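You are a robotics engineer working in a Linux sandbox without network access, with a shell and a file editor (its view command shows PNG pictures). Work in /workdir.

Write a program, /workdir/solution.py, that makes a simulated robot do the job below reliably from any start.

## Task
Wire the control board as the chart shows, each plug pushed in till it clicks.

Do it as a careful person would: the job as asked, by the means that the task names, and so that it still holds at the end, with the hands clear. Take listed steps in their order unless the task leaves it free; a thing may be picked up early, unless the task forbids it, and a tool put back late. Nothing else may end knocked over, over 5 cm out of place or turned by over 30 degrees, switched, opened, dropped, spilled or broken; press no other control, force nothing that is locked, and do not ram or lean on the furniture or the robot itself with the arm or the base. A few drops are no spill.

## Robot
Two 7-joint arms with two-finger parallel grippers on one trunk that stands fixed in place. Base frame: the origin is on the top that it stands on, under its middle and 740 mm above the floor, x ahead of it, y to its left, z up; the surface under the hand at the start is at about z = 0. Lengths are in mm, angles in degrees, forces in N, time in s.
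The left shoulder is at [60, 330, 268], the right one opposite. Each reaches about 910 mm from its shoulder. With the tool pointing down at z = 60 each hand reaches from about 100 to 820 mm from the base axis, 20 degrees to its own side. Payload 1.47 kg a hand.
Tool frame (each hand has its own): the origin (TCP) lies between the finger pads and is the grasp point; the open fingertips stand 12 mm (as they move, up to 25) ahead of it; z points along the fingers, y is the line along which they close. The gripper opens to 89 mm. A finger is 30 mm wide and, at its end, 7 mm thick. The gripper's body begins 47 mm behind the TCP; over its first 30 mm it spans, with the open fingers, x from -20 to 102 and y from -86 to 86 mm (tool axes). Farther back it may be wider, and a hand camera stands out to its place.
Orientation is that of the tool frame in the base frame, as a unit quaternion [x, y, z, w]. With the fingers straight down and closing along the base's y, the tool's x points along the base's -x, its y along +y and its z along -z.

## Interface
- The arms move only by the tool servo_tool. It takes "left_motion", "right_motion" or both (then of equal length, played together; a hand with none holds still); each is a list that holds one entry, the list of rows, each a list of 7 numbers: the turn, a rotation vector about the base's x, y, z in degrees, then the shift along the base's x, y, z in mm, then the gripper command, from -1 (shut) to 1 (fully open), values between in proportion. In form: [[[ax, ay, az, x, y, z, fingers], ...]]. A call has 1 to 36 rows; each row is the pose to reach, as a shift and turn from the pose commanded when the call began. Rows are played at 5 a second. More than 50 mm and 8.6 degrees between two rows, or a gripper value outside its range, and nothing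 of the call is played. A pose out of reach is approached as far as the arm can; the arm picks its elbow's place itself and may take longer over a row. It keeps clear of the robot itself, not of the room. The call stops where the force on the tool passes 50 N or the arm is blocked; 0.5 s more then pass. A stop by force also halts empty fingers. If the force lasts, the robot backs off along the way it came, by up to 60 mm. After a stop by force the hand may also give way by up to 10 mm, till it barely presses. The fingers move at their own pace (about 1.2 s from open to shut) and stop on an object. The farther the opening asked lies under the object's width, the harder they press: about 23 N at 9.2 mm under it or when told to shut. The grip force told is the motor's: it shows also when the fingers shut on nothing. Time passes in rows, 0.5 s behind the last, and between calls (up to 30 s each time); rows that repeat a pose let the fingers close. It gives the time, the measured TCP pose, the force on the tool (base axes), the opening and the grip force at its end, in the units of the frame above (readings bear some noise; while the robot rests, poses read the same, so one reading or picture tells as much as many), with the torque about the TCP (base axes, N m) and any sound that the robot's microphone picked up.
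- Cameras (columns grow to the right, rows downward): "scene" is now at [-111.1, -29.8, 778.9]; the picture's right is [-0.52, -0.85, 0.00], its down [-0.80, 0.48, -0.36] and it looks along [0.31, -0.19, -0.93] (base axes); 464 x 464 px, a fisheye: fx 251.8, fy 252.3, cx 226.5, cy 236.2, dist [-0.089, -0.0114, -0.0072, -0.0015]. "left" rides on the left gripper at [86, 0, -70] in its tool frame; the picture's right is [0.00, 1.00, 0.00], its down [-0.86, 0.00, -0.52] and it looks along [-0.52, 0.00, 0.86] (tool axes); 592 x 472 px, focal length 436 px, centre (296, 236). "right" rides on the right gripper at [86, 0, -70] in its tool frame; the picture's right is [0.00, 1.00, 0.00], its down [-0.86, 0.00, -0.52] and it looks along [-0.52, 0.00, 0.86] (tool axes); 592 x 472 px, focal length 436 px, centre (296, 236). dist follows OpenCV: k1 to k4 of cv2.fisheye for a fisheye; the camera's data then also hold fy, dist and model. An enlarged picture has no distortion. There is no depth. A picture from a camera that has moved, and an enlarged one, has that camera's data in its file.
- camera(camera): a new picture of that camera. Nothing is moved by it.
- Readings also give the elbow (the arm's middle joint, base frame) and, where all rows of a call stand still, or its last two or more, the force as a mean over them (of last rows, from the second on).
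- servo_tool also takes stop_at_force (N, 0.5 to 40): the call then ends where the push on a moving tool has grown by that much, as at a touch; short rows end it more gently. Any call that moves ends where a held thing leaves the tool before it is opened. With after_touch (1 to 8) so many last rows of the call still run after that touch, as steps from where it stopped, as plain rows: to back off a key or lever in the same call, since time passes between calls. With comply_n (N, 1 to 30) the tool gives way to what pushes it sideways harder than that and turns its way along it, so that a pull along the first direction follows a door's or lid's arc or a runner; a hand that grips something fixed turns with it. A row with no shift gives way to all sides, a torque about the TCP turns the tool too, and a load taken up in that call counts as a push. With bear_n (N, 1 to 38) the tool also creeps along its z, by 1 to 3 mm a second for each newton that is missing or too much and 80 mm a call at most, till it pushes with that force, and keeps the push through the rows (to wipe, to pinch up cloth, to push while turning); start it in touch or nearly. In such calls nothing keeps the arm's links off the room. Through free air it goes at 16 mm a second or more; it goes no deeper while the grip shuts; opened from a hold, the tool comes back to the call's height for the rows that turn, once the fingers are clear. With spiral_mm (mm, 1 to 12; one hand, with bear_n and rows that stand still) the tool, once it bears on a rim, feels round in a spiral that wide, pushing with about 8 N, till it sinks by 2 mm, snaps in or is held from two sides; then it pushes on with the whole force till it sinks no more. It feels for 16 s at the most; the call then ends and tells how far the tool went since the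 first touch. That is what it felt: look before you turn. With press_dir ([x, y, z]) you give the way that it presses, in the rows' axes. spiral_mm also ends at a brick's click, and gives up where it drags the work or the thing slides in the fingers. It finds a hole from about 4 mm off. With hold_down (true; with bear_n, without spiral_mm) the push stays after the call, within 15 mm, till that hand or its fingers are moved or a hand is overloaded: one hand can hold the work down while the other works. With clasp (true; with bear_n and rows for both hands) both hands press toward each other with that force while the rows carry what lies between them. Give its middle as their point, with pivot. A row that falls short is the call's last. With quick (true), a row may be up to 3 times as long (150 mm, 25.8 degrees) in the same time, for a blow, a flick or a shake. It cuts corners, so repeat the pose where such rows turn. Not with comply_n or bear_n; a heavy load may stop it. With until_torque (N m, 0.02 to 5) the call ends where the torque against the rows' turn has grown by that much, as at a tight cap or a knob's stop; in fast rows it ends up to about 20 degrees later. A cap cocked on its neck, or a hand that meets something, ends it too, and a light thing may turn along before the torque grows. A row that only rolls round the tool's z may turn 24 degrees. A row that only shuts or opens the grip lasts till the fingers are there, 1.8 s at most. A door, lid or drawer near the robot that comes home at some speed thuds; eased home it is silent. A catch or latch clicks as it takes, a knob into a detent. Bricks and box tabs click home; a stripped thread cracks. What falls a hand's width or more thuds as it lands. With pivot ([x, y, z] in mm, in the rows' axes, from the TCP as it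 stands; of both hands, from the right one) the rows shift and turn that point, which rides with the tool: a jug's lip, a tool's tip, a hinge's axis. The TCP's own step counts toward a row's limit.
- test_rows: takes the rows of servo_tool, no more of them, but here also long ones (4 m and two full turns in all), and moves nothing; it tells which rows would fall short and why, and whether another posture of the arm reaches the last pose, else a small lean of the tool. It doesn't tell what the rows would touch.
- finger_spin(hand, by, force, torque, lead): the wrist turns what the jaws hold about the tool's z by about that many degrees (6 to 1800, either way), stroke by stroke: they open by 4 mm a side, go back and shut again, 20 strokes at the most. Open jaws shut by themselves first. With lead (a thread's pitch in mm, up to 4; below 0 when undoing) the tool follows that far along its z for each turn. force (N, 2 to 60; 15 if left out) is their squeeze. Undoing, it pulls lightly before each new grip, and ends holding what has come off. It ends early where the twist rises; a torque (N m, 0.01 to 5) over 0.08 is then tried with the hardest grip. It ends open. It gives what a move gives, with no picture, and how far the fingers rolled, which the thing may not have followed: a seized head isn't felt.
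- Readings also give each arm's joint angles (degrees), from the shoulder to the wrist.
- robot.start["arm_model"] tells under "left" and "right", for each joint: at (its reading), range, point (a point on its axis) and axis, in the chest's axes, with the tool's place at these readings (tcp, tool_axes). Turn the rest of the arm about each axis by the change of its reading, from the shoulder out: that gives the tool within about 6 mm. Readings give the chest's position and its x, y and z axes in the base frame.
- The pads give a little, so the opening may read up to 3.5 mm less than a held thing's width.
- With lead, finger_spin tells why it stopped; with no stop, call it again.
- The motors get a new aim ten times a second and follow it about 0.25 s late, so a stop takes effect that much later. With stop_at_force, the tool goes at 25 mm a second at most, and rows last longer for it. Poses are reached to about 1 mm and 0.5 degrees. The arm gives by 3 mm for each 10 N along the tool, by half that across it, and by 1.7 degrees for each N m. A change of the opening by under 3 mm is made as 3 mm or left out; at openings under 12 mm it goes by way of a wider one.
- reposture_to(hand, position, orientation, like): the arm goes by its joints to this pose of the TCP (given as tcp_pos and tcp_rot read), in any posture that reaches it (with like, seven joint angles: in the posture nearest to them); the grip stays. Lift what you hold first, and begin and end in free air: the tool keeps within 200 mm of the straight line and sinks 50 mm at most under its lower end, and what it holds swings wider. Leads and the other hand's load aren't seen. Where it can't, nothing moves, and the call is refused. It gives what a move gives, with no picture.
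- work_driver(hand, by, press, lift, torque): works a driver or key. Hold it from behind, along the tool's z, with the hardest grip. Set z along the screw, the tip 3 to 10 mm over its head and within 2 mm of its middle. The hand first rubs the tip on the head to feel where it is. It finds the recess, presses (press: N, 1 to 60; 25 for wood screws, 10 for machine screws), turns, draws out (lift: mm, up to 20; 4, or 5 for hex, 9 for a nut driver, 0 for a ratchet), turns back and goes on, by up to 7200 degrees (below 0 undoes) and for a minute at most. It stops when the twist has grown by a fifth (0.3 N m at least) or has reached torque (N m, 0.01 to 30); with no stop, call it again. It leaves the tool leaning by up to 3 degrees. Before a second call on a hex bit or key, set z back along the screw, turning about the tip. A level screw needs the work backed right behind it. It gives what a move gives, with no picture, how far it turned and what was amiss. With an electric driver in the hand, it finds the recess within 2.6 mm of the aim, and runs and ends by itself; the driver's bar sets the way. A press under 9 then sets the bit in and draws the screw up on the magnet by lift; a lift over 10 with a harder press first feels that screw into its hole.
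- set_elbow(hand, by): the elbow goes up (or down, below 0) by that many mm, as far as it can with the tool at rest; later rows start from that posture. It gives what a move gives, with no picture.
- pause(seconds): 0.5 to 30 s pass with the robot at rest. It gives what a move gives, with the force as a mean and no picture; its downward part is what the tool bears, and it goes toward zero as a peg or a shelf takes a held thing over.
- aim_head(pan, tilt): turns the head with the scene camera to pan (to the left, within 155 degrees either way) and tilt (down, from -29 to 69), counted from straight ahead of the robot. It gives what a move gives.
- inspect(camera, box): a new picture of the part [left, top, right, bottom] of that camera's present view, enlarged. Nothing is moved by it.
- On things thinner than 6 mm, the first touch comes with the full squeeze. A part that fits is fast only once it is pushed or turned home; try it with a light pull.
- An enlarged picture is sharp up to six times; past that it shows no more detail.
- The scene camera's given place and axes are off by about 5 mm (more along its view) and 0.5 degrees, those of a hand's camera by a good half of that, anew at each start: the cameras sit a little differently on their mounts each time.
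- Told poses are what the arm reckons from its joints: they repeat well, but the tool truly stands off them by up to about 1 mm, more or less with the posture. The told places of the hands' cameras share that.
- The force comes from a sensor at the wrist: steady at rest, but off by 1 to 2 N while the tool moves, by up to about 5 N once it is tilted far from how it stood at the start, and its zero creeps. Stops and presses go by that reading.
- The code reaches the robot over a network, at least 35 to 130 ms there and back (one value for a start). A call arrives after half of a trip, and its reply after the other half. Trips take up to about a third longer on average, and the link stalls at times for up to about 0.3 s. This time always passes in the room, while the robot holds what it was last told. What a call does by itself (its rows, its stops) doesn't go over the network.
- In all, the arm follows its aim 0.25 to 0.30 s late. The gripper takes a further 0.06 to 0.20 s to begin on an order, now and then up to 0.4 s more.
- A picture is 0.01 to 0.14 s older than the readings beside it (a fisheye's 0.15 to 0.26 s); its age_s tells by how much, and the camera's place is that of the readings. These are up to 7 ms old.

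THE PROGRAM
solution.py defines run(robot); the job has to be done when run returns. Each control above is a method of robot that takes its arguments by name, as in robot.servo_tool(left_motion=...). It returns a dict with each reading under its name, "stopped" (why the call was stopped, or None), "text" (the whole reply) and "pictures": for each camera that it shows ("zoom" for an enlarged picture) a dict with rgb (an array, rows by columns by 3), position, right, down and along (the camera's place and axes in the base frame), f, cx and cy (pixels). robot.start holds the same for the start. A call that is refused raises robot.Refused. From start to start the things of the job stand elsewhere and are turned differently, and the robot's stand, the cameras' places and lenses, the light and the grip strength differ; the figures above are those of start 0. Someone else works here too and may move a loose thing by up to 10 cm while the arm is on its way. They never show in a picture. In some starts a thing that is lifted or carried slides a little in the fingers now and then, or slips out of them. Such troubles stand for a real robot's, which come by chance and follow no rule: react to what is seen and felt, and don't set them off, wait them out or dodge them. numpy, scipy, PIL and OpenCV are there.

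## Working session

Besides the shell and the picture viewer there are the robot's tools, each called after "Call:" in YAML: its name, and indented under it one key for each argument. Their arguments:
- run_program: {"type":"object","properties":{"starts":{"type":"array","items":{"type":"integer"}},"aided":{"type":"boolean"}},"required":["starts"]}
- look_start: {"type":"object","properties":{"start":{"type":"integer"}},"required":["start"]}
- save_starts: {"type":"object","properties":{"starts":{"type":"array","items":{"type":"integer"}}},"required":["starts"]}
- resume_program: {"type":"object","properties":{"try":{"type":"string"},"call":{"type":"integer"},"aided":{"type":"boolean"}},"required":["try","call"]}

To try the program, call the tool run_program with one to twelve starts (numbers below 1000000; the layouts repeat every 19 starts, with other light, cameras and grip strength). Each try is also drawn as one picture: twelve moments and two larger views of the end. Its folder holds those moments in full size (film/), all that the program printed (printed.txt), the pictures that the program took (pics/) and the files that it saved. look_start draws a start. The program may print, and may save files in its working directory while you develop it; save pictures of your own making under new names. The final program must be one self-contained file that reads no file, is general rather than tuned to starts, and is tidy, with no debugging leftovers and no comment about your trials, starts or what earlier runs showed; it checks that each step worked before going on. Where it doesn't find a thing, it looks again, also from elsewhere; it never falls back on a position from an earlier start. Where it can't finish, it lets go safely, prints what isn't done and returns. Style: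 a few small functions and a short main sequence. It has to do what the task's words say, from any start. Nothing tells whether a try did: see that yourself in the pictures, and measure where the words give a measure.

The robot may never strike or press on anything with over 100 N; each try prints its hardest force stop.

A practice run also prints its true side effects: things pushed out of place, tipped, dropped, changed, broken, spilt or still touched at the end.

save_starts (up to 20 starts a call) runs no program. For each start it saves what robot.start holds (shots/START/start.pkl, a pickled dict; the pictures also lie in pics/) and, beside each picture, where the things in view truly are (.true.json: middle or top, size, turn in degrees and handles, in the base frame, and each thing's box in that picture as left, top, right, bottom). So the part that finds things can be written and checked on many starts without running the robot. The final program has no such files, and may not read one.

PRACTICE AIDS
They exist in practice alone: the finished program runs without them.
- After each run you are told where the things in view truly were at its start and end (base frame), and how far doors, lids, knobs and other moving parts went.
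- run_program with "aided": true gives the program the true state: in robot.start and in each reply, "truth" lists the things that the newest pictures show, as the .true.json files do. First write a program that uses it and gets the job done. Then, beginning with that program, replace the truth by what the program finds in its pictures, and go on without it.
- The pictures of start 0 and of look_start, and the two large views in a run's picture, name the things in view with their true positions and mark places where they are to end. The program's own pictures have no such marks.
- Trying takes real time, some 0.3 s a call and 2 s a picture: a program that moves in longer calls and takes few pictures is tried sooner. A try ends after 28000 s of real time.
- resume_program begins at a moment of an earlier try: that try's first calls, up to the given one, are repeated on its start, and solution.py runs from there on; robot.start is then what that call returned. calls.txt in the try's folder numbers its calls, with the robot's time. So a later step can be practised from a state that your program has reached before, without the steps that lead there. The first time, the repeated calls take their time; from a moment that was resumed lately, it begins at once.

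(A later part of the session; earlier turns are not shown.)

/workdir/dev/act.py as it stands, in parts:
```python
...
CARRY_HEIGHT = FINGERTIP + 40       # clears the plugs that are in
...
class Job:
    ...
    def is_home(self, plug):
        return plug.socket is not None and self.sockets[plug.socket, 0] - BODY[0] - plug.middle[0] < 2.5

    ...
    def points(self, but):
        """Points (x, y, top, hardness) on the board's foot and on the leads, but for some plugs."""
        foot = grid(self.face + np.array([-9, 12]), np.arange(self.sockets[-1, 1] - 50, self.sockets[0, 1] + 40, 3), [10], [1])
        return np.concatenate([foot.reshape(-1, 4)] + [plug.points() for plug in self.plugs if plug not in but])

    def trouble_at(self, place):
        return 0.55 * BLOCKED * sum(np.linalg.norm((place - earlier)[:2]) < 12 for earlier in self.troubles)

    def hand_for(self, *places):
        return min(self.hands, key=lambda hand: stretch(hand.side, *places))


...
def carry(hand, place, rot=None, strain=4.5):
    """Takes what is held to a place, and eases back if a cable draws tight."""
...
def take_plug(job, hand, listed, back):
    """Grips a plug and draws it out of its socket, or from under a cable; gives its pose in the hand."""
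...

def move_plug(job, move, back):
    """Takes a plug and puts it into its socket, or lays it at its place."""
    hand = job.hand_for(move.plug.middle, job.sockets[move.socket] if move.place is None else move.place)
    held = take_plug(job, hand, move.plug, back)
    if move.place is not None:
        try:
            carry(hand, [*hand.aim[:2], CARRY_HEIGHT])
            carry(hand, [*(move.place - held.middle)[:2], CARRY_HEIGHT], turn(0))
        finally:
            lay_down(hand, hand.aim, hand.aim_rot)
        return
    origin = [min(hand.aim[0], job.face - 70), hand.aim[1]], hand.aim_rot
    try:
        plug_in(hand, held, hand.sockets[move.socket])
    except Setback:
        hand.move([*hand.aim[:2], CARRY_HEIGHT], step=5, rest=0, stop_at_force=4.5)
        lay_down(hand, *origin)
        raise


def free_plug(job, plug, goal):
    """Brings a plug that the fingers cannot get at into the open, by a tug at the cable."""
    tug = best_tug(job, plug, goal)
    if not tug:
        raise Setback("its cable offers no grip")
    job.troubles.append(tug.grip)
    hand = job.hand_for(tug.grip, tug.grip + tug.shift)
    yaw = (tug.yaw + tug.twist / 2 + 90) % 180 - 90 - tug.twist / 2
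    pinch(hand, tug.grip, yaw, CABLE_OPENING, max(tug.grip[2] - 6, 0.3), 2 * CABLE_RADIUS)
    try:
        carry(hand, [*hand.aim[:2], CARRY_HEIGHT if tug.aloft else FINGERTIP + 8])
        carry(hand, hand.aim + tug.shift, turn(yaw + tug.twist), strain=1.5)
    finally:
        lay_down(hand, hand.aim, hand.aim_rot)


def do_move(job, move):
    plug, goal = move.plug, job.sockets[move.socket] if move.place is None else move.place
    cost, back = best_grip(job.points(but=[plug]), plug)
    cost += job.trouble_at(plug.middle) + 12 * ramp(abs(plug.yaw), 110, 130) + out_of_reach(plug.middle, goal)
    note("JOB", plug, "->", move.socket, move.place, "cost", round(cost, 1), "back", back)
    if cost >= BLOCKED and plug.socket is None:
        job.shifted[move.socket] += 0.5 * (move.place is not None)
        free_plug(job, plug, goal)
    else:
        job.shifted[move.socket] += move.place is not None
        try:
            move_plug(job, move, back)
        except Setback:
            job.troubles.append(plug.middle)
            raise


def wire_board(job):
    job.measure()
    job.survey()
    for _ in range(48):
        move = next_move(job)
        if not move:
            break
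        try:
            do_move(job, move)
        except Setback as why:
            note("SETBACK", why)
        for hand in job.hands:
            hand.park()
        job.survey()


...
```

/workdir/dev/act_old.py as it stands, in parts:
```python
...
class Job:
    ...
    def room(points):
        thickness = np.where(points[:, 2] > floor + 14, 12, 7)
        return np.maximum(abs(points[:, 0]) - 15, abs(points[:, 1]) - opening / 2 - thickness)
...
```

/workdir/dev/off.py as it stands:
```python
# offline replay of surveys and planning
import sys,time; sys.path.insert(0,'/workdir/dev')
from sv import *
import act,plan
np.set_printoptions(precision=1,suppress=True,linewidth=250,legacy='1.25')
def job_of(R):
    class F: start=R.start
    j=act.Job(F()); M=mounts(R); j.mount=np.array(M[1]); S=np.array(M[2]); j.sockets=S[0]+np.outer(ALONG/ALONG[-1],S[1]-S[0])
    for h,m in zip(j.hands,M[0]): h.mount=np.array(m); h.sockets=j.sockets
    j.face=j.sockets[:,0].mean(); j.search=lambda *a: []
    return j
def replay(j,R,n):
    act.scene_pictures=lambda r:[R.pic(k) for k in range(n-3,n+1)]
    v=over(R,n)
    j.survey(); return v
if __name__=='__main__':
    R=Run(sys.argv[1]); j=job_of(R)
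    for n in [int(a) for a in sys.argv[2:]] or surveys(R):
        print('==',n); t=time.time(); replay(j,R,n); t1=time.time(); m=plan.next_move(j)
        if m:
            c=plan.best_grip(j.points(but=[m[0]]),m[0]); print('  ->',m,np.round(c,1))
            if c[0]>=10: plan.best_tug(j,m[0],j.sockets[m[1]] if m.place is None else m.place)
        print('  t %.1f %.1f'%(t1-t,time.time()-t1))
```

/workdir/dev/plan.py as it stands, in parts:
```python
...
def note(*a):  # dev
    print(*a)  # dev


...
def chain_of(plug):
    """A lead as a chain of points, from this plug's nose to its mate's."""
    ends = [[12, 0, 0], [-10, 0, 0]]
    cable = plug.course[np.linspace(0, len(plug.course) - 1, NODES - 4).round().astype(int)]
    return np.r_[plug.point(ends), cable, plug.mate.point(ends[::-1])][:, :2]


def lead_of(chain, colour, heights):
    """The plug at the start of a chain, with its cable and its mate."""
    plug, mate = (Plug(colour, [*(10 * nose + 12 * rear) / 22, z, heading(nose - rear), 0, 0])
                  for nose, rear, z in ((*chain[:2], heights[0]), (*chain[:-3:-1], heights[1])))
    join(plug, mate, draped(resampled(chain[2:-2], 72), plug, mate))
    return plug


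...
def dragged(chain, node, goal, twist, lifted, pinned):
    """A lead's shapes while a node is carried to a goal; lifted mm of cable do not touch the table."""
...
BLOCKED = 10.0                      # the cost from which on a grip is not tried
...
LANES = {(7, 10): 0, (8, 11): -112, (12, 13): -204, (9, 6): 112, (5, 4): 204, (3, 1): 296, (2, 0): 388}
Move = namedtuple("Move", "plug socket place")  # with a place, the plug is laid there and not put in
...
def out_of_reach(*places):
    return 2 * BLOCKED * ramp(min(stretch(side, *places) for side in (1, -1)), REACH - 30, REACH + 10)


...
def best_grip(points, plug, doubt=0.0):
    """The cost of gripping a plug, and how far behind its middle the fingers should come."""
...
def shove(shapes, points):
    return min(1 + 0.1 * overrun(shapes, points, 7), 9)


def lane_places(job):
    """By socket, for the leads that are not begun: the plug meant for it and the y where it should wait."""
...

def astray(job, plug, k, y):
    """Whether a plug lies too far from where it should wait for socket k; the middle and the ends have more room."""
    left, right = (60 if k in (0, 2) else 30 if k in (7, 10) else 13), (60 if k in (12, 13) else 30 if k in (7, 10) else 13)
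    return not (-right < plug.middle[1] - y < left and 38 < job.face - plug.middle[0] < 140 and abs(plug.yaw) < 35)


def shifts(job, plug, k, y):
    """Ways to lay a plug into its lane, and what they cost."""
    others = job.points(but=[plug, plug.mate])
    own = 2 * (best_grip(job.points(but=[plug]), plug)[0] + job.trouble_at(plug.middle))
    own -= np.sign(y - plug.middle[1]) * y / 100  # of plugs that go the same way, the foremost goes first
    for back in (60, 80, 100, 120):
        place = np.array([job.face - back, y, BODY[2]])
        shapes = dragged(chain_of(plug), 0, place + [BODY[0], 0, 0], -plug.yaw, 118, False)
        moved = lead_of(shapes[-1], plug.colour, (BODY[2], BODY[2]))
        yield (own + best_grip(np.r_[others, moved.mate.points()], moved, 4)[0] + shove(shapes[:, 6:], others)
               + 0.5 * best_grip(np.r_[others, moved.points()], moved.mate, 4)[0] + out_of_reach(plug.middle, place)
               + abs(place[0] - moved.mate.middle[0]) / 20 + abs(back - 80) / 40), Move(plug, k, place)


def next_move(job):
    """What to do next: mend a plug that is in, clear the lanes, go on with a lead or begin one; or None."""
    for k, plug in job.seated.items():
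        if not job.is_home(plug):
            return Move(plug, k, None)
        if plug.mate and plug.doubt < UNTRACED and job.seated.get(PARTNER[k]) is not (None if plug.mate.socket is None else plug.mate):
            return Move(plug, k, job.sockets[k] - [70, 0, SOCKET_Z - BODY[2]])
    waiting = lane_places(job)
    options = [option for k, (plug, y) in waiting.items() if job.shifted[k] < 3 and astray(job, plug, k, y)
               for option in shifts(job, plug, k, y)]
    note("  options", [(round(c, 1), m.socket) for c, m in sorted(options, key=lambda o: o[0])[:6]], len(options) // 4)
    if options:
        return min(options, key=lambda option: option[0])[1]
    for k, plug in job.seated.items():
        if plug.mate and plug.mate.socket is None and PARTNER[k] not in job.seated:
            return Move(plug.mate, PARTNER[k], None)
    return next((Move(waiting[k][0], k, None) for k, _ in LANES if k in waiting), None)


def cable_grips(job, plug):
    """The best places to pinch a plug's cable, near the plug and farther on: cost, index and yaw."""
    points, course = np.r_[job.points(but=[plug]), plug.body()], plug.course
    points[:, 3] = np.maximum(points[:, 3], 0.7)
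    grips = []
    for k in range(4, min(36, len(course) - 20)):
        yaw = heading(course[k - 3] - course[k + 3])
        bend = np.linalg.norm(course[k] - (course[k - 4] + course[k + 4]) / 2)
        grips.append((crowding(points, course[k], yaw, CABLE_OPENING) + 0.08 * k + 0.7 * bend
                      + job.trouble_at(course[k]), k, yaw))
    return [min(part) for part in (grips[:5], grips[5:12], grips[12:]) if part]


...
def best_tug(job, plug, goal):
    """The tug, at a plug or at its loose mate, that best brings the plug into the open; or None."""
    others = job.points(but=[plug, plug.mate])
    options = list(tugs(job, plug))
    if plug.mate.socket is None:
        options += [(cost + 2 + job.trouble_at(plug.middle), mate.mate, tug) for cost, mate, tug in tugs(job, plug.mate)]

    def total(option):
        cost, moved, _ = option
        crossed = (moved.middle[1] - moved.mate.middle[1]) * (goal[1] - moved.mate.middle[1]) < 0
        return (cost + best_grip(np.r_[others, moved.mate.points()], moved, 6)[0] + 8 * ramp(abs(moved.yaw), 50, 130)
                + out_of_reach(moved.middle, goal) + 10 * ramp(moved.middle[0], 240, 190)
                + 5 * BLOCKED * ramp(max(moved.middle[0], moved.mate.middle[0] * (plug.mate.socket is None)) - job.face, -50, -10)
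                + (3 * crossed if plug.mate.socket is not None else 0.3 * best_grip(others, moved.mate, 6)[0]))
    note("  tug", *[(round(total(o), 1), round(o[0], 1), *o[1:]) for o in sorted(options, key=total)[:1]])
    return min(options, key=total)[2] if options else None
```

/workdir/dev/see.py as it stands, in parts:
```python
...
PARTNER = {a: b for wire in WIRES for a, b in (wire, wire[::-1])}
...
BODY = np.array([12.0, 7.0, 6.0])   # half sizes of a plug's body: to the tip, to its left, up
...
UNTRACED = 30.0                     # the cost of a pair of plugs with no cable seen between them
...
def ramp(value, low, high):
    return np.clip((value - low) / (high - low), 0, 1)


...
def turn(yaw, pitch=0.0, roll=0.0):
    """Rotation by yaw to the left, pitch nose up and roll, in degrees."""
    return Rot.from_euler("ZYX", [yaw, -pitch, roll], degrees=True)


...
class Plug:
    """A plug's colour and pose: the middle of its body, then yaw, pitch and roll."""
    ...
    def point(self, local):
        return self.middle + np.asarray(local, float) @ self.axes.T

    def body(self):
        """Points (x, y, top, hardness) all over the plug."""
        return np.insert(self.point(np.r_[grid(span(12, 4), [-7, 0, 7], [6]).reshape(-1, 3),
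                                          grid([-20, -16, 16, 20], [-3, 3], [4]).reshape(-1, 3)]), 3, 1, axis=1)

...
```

View /workdir/dev/v.png

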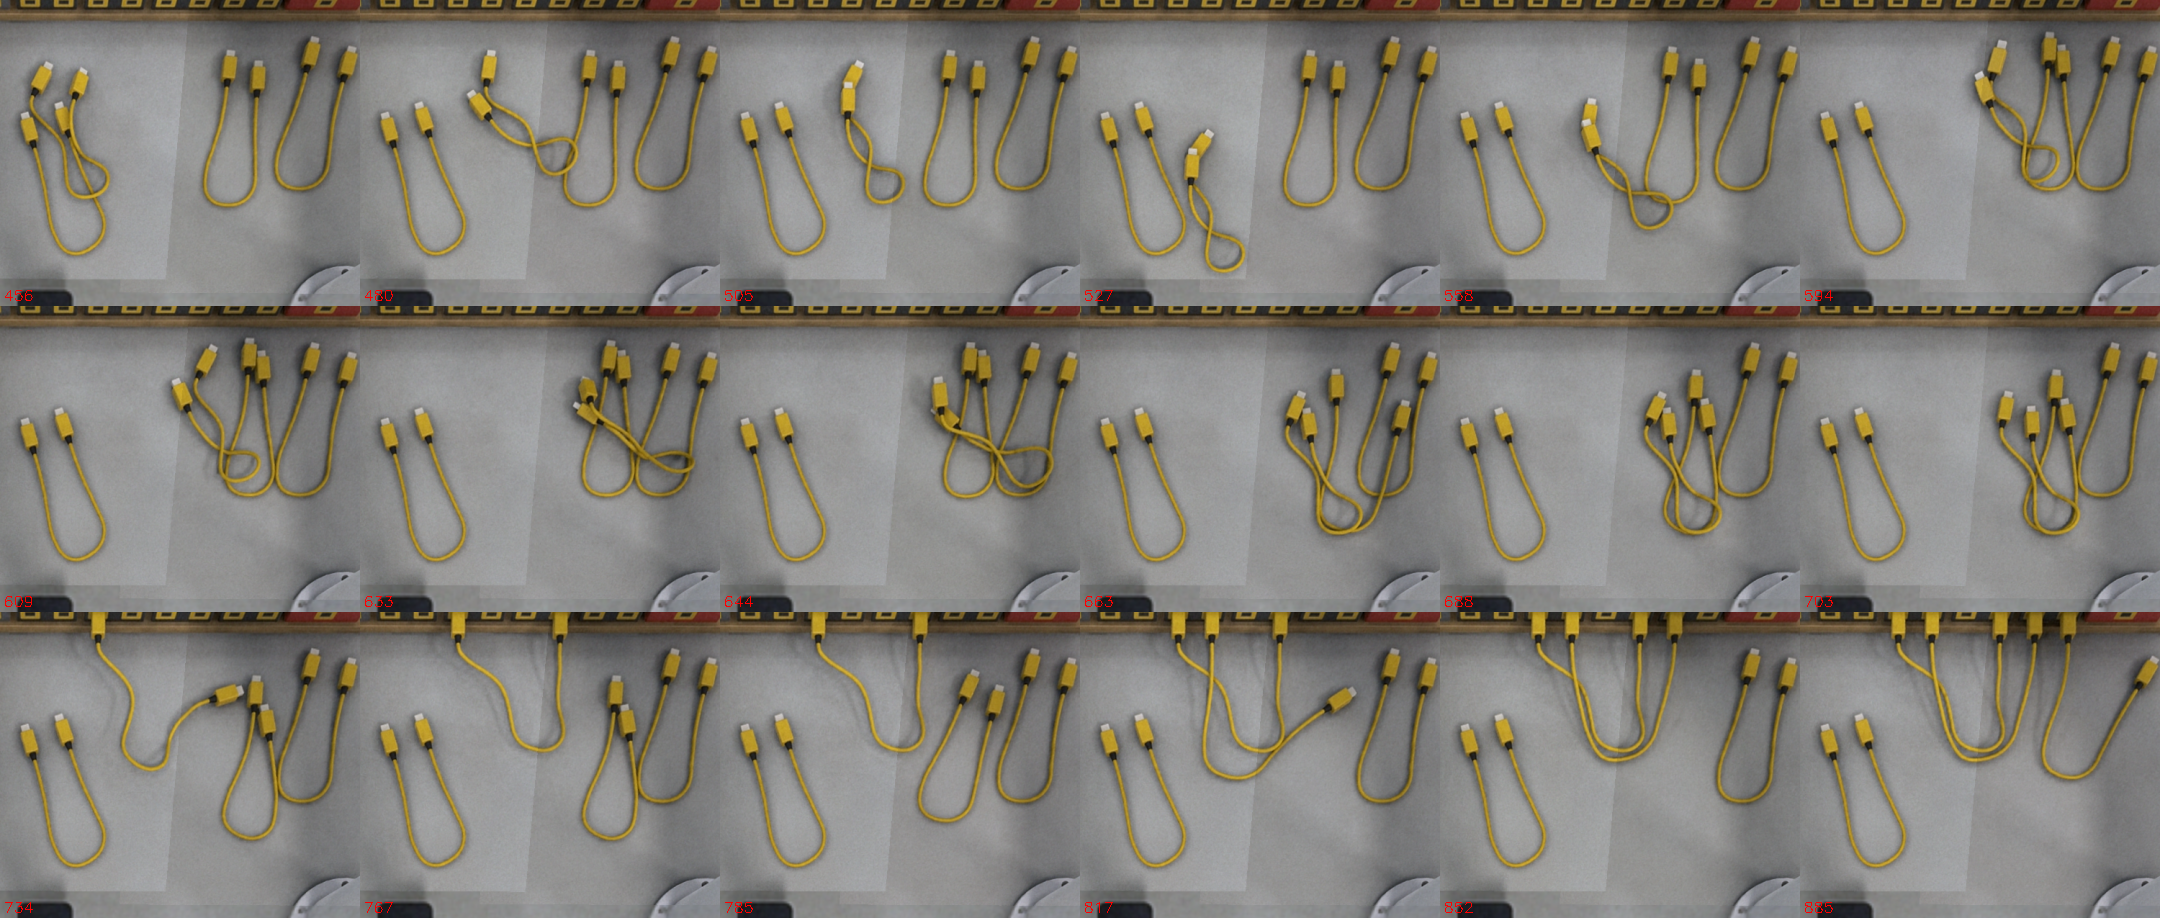

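```bash
cd /workdir; python3 - <<'E'
s=open('dev/plan.py').read()
a=s.index('def astray('); b=s.index('def cable_grips')
s=s[:a]+'''def astray(job, plug, k, y):
    """Whether a plug lies too far from where it should wait for socket k; the middle and the ends have more room."""
    left, right = (60 if k in ends else 30 if k in (7, 10) else 13 for ends in ((0, 2), (12, 13)))
    near = sum(np.linalg.norm(plug.middle - other.middle) < 27 for other in job.plugs) > 1
    return near or not (-right < plug.middle[1] - y < left and 38 < job.face - plug.middle[0] < 140 and abs(plug.yaw) < 55)


def in_the_way(job, plug, move):
    """Whether a plug of another lead lies by the plug to be taken, or where that one's loop will come to lie."""
    low, high = sorted(job.sockets[[move.socket, PARTNER[move.socket]], 1])
    return plug not in (move.plug, move.plug.mate) and (
        low - 22 < plug.middle[1] < high + 22 and job.face - plug.middle[0] < 175
        or best_grip(plug.body(), move.plug)[0] > 5)


def shifts(job, plug, k, y):
    """Ways to lay a plug on a free place in its lane, and what they cost."""
    others, yaw = job.points(but=[plug, plug.mate]), plug.yaw if job.seated else 0
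    own = 2 * (best_grip(job.points(but=[plug]), plug)[0] + job.trouble_at(plug.middle))
    own -= np.sign(y - plug.middle[1]) * y / 100  # of plugs that go the same way, the foremost goes first
    for back, aside in product((60, 80, 100, 120), (-8, 0, 8)):
        place = Plug(plug.colour, [job.face - back, y + aside, BODY[2], yaw, 0, 0])
        shapes = dragged(chain_of(plug), 0, place.point([BODY[0], 0, 0]), yaw - plug.yaw, 118, False)
        mate = lead_of(shapes[-1], plug.colour, (BODY[2], BODY[2])).mate
        landing = best_grip(np.r_[others, mate.points()], place, 4)[0]
        if landing < BLOCKED and np.linalg.norm(place.pose - plug.pose) > 12:
            yield (own + landing + shove(shapes[:, 6:], others) + 0.5 * best_grip(np.r_[others, place.body()], mate, 4)[0]
                   + out_of_reach(plug.middle, place.middle) + abs(place.middle[0] - mate.middle[0]) / 20
                   + abs(back - 80) / 40 + abs(aside) / 6), Move(plug, k, place)


def next_plug(job, waiting):
    """The second plug of a lead that is begun, else the first of the next wire; or None."""
    for k, plug in job.seated.items():
        if plug.mate and plug.mate.socket is None and PARTNER[k] not in job.seated:
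            return Move(plug.mate, PARTNER[k], None)
    for wire in (wire for wire in LANES if wire[0] in waiting):
        moves = [Move(waiting[k][0], k, None) for k in wire[:1 if LANES[wire] else 2]]
        return min(moves, key=lambda move: best_grip(job.points(but=[move.plug]), move.plug)[0]
                   + abs(move.plug.middle[1] - job.sockets[move.socket, 1]) / 20)
    return None


def next_move(job):
    """What to do next: mend a plug that is in, lay a plug into its lane, or put one in; or None."""
    for k, plug in job.seated.items():
        if not job.is_home(plug):
            return Move(plug, k, None)
        if plug.mate and plug.doubt < UNTRACED and job.seated.get(PARTNER[k]) is not (None if plug.mate.socket is None else plug.mate):
            return Move(plug, k, Plug(plug.colour, [job.face - 70, plug.middle[1], BODY[2], 0, 0, 0]))
    waiting = lane_places(job)
    move = next_plug(job, waiting)
    options = [option for k, (plug, y) in waiting.items()
               if (job.shifted[k] < 5 and in_the_way(job, plug, move)
                   or job.shifted[k] < 3 and not job.seated and astray(job, plug, k, y))
               for option in shifts(job, plug, k, y)]
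    note("  options", {m.socket: round(c, 1) for c, m in sorted(options, key=lambda o: -o[0])})
    return min(options, key=lambda option: option[0], default=(0, move))[1]


'''+s[b:]
s=s.replace('''                + out_of_reach(moved.middle, goal) + 10''','''                + abs(moved.middle[1] - goal[1]) / 50 + out_of_reach(moved.middle, goal) + 10''')
s=s.replace('''    return min(options, key=total)[2] if options else None''','''    return min(((total(option), option[2]) for option in options), key=lambda rated: rated[0], default=(np.inf, None))''')
s=s.replace('''that best brings the plug into the open; or None."""''','''that best brings the plug into the open: its cost and itself."""''')
open('dev/plan.py','w').write(s)

s=open('dev/act.py').read()
s=s.replace('''def move_plug(job, move, back):
    """Takes a plug and puts it into its socket, or lays it at its place."""
    hand = job.hand_for(move.plug.middle, job.sockets[move.socket] if move.place is None else move.place)
    held = take_plug(job, hand, move.plug, back)
    if move.place is not None:
        try:
            carry(hand, [*hand.aim[:2], CARRY_HEIGHT])
            carry(hand, [*(move.place - held.middle)[:2], CARRY_HEIGHT], turn(0))''','''def move_plug(job, hand, move, back):
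    """Takes a plug and puts it into its socket, or lays it at its place."""
    held = take_plug(job, hand, move.plug, back)
    if move.place:
        try:
            carry(hand, [*hand.aim[:2], CARRY_HEIGHT])
            carry(hand, [*move.place.point(-held.middle)[:2], CARRY_HEIGHT], turn(move.place.yaw))''')
a=s.index('def free_plug('); b=s.index('    job.troubles.append(tug.grip)')
s=s[:a]+'''def do_tug(job, tug):
    """Pinches a cable and shifts it, to bring its plug into the open."""
'''+s[b:]
a=s.index('def do_move('); b=s.index('def wire_board')
s=s[:a]+'''def do_move(job, move):
    """Makes a move; or, if the fingers cannot get at the plug, a tug toward it."""
    plug, goal = move.plug, move.place.middle if move.place else job.sockets[move.socket]
    cost, back = best_grip(job.points(but=[plug]), plug)
    cost += job.trouble_at(plug.middle) + 12 * ramp(abs(plug.yaw), 110, 130) + out_of_reach(plug.middle, goal)
    note("JOB", plug, "->", move.socket, move.place, "cost", round(cost, 1), "back", back)
    if cost >= BLOCKED and plug.socket is None and plug.mate:
        tug_cost, tug = best_tug(job, plug, goal)
        if tug and (cost > 2 * BLOCKED or tug_cost < cost):
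            job.shifted[move.socket] += 0.5 * bool(move.place)
            do_tug(job, tug)
            return
    job.shifted[move.socket] += bool(move.place)
    try:
        move_plug(job, job.hand_for(plug.middle, goal), move, back)
    except Setback:
        job.troubles.append(plug.middle)
        raise


'''+s[b:]
s=s.replace("for _ in range(48):","for _ in range(55):")
open('dev/act.py','w').write(s)
s=open('dev/off.py').read()
s=s.replace("if m.place is None else m.place)","if m.place is None else m.place.middle)")
open('dev/off.py','w').write(s)
E
OMP_NUM_THREADS=1 python3 dev/off.py runs/019_start19 47 95 119 480 505 1097 1222 | grep -v survey | cut -c1-250
```

```text
== 47
  seen (300,193,21)-(286,233,22)/9 (300,152,0)-(304,109,0)/6 (344,-332,-15)-(355,-292,-16)/4 (327,-230,-4)-(329,-188,-4)/3 (310,58,-4)-(307,16,-4)/4 (351,-60,4)-(347,-18,5)/11 (283,-20,-2)-(282,-62,-2)/3 [] 14
  options {8: 0.2, 10: 8.1, 0: 6.9}
  -> Move(plug=yellow[329.3, -188.7, 6.0, -4.3, 0.0, -0.0]/0.98, socket=8, place=yellow[340.6, -195.7, 6.0, 0.0, 0.0, 0.0]/1.00) [0. 7.]
  t 3.7 0.4
== 95
  seen (329,193,-9)-(323,296,19)/9 (296,114,-29)-(309,161,-31)/6 (344,-332,-15)-(354,-292,-15)/3 (340,-202,-7)-(328,-234,-3)/4 (310,58,-3)-(307,16,-4)/3 (351,-60,3)-(347,-18,5)/10 (282,-62,-2)-(283,-20,0)/3 [] 14
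  options {1: 10.4, 10: 7.4, 2: 3.4}
  -> Move(plug=blue[329.6, 194.0, 6.0, -9.4, -0.0, 0.0]/1.00, socket=2, place=blue[320.6, 256.3, 6.0, 0.0, 0.0, 0.0]/1.00) [0. 7.]
  t 3.6 0.3
== 119
  seen (322,258,10)-(318,296,10)/8 (308,186,-27)-(290,124,-35)/7 (344,-332,-15)-(355,-292,-15)/4 (340,-202,-8)-(328,-234,-3)/3 (351,-60,4)-(347,-18,5)/10 (310,58,-3)-(306,16,-4)/4 (282,-62,-2)-(283,-20,0)/3 [] 14
  options {3: 5.7, 10: 6.8, 1: 1.9, 4: 0.8}
  -> Move(plug=yellow[310.7, 58.4, 6.0, -3.9, 0.0, 0.0]/0.99, socket=4, place=yellow[340.6, 112.3, 6.0, 0.0, 0.0, 0.0]/1.00) [0. 7.]
  t 3.5 0.3
== 480
  seen (323,258,15)-(312,295,15)/8 (327,200,-11)-(320,164,-3)/6 (344,-332,-15)-(355,-292,-16)/4 (340,-91,-8)-(299,-82,37)/10 (335,74,-2)-(323,123,0)/3 (283,-21,18)-(272,17,15)/3 (340,-202,-7)-(328,-234,-3)/4 [] 14
  options {10: 7.5}
  -> Move(plug=yellow[340.2, -91.9, 6.0, -8.5, 0.0, -0.0]/0.99, socket=10, place=yellow[340.6, -131.7, 6.0, 0.0, 0.0, 0.0]/1.00) [0. 7.]
  t 3.6 0.0
== 505
  seen (312,295,15)-(323,258,15)/8 (327,200,-11)-(320,164,-3)/6 (344,-333,-16)-(355,-292,-15)/4 (336,74,-1)-(323,123,0)/3 (328,-234,-3)-(340,-202,-7)/3 (283,-21,18)-(272,17,15)/4 [yellow[304.8, -91.4, 6.0, -2.4, 0.0, -0.0]/1.00] 13
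  options {}
  -> Move(plug=yellow[340.2, -202.4, 6.0, -7.4, 0.0, -0.0]/0.99, socket=8, place=None) [0. 7.]
  t 3.3 0.0
== 1097
  seen (302,283,49)-(328,255,53)/8 3-(369,204,21)/6 4-5/7 6-9/5 7-10/5 8-11/6 12-13/7 [] 14
  options {}
  -> Move(plug=orange[369.6, 204.5, 6.0, 21.3, -0.0, 0.0]/1.00, socket=1, place=None) [0. 7.]
  t 3.4 0.0
== 1222
  seen (256,318,63)-(353,228,36)/9 3-(363,215,21)/15 4-5/7 6-9/5 7-10/5 8-11/6 12-13/6 [] 14
  options {2: 65.6}
  -> Move(plug=blue[353.1, 228.4, 6.0, 36.4, -0.0, -0.0]/1.00, socket=2, place=blue[320.6, 256.3, 6.0, 36.4, 0.0, 0.0]/1.00) [30.  7.]
  tug (7.2, 6.4, blue[322.7, 230.6, 6.0, 21.3, 0.0, 0.0]/1.00, Tug(grip=array([227.4, 259.7,   2. ]), yaw=59.251842865250474, shift=array([-47.3,  28.1,   0. ]), twist=0, aloft=True))
  t 3.4 1.5
```

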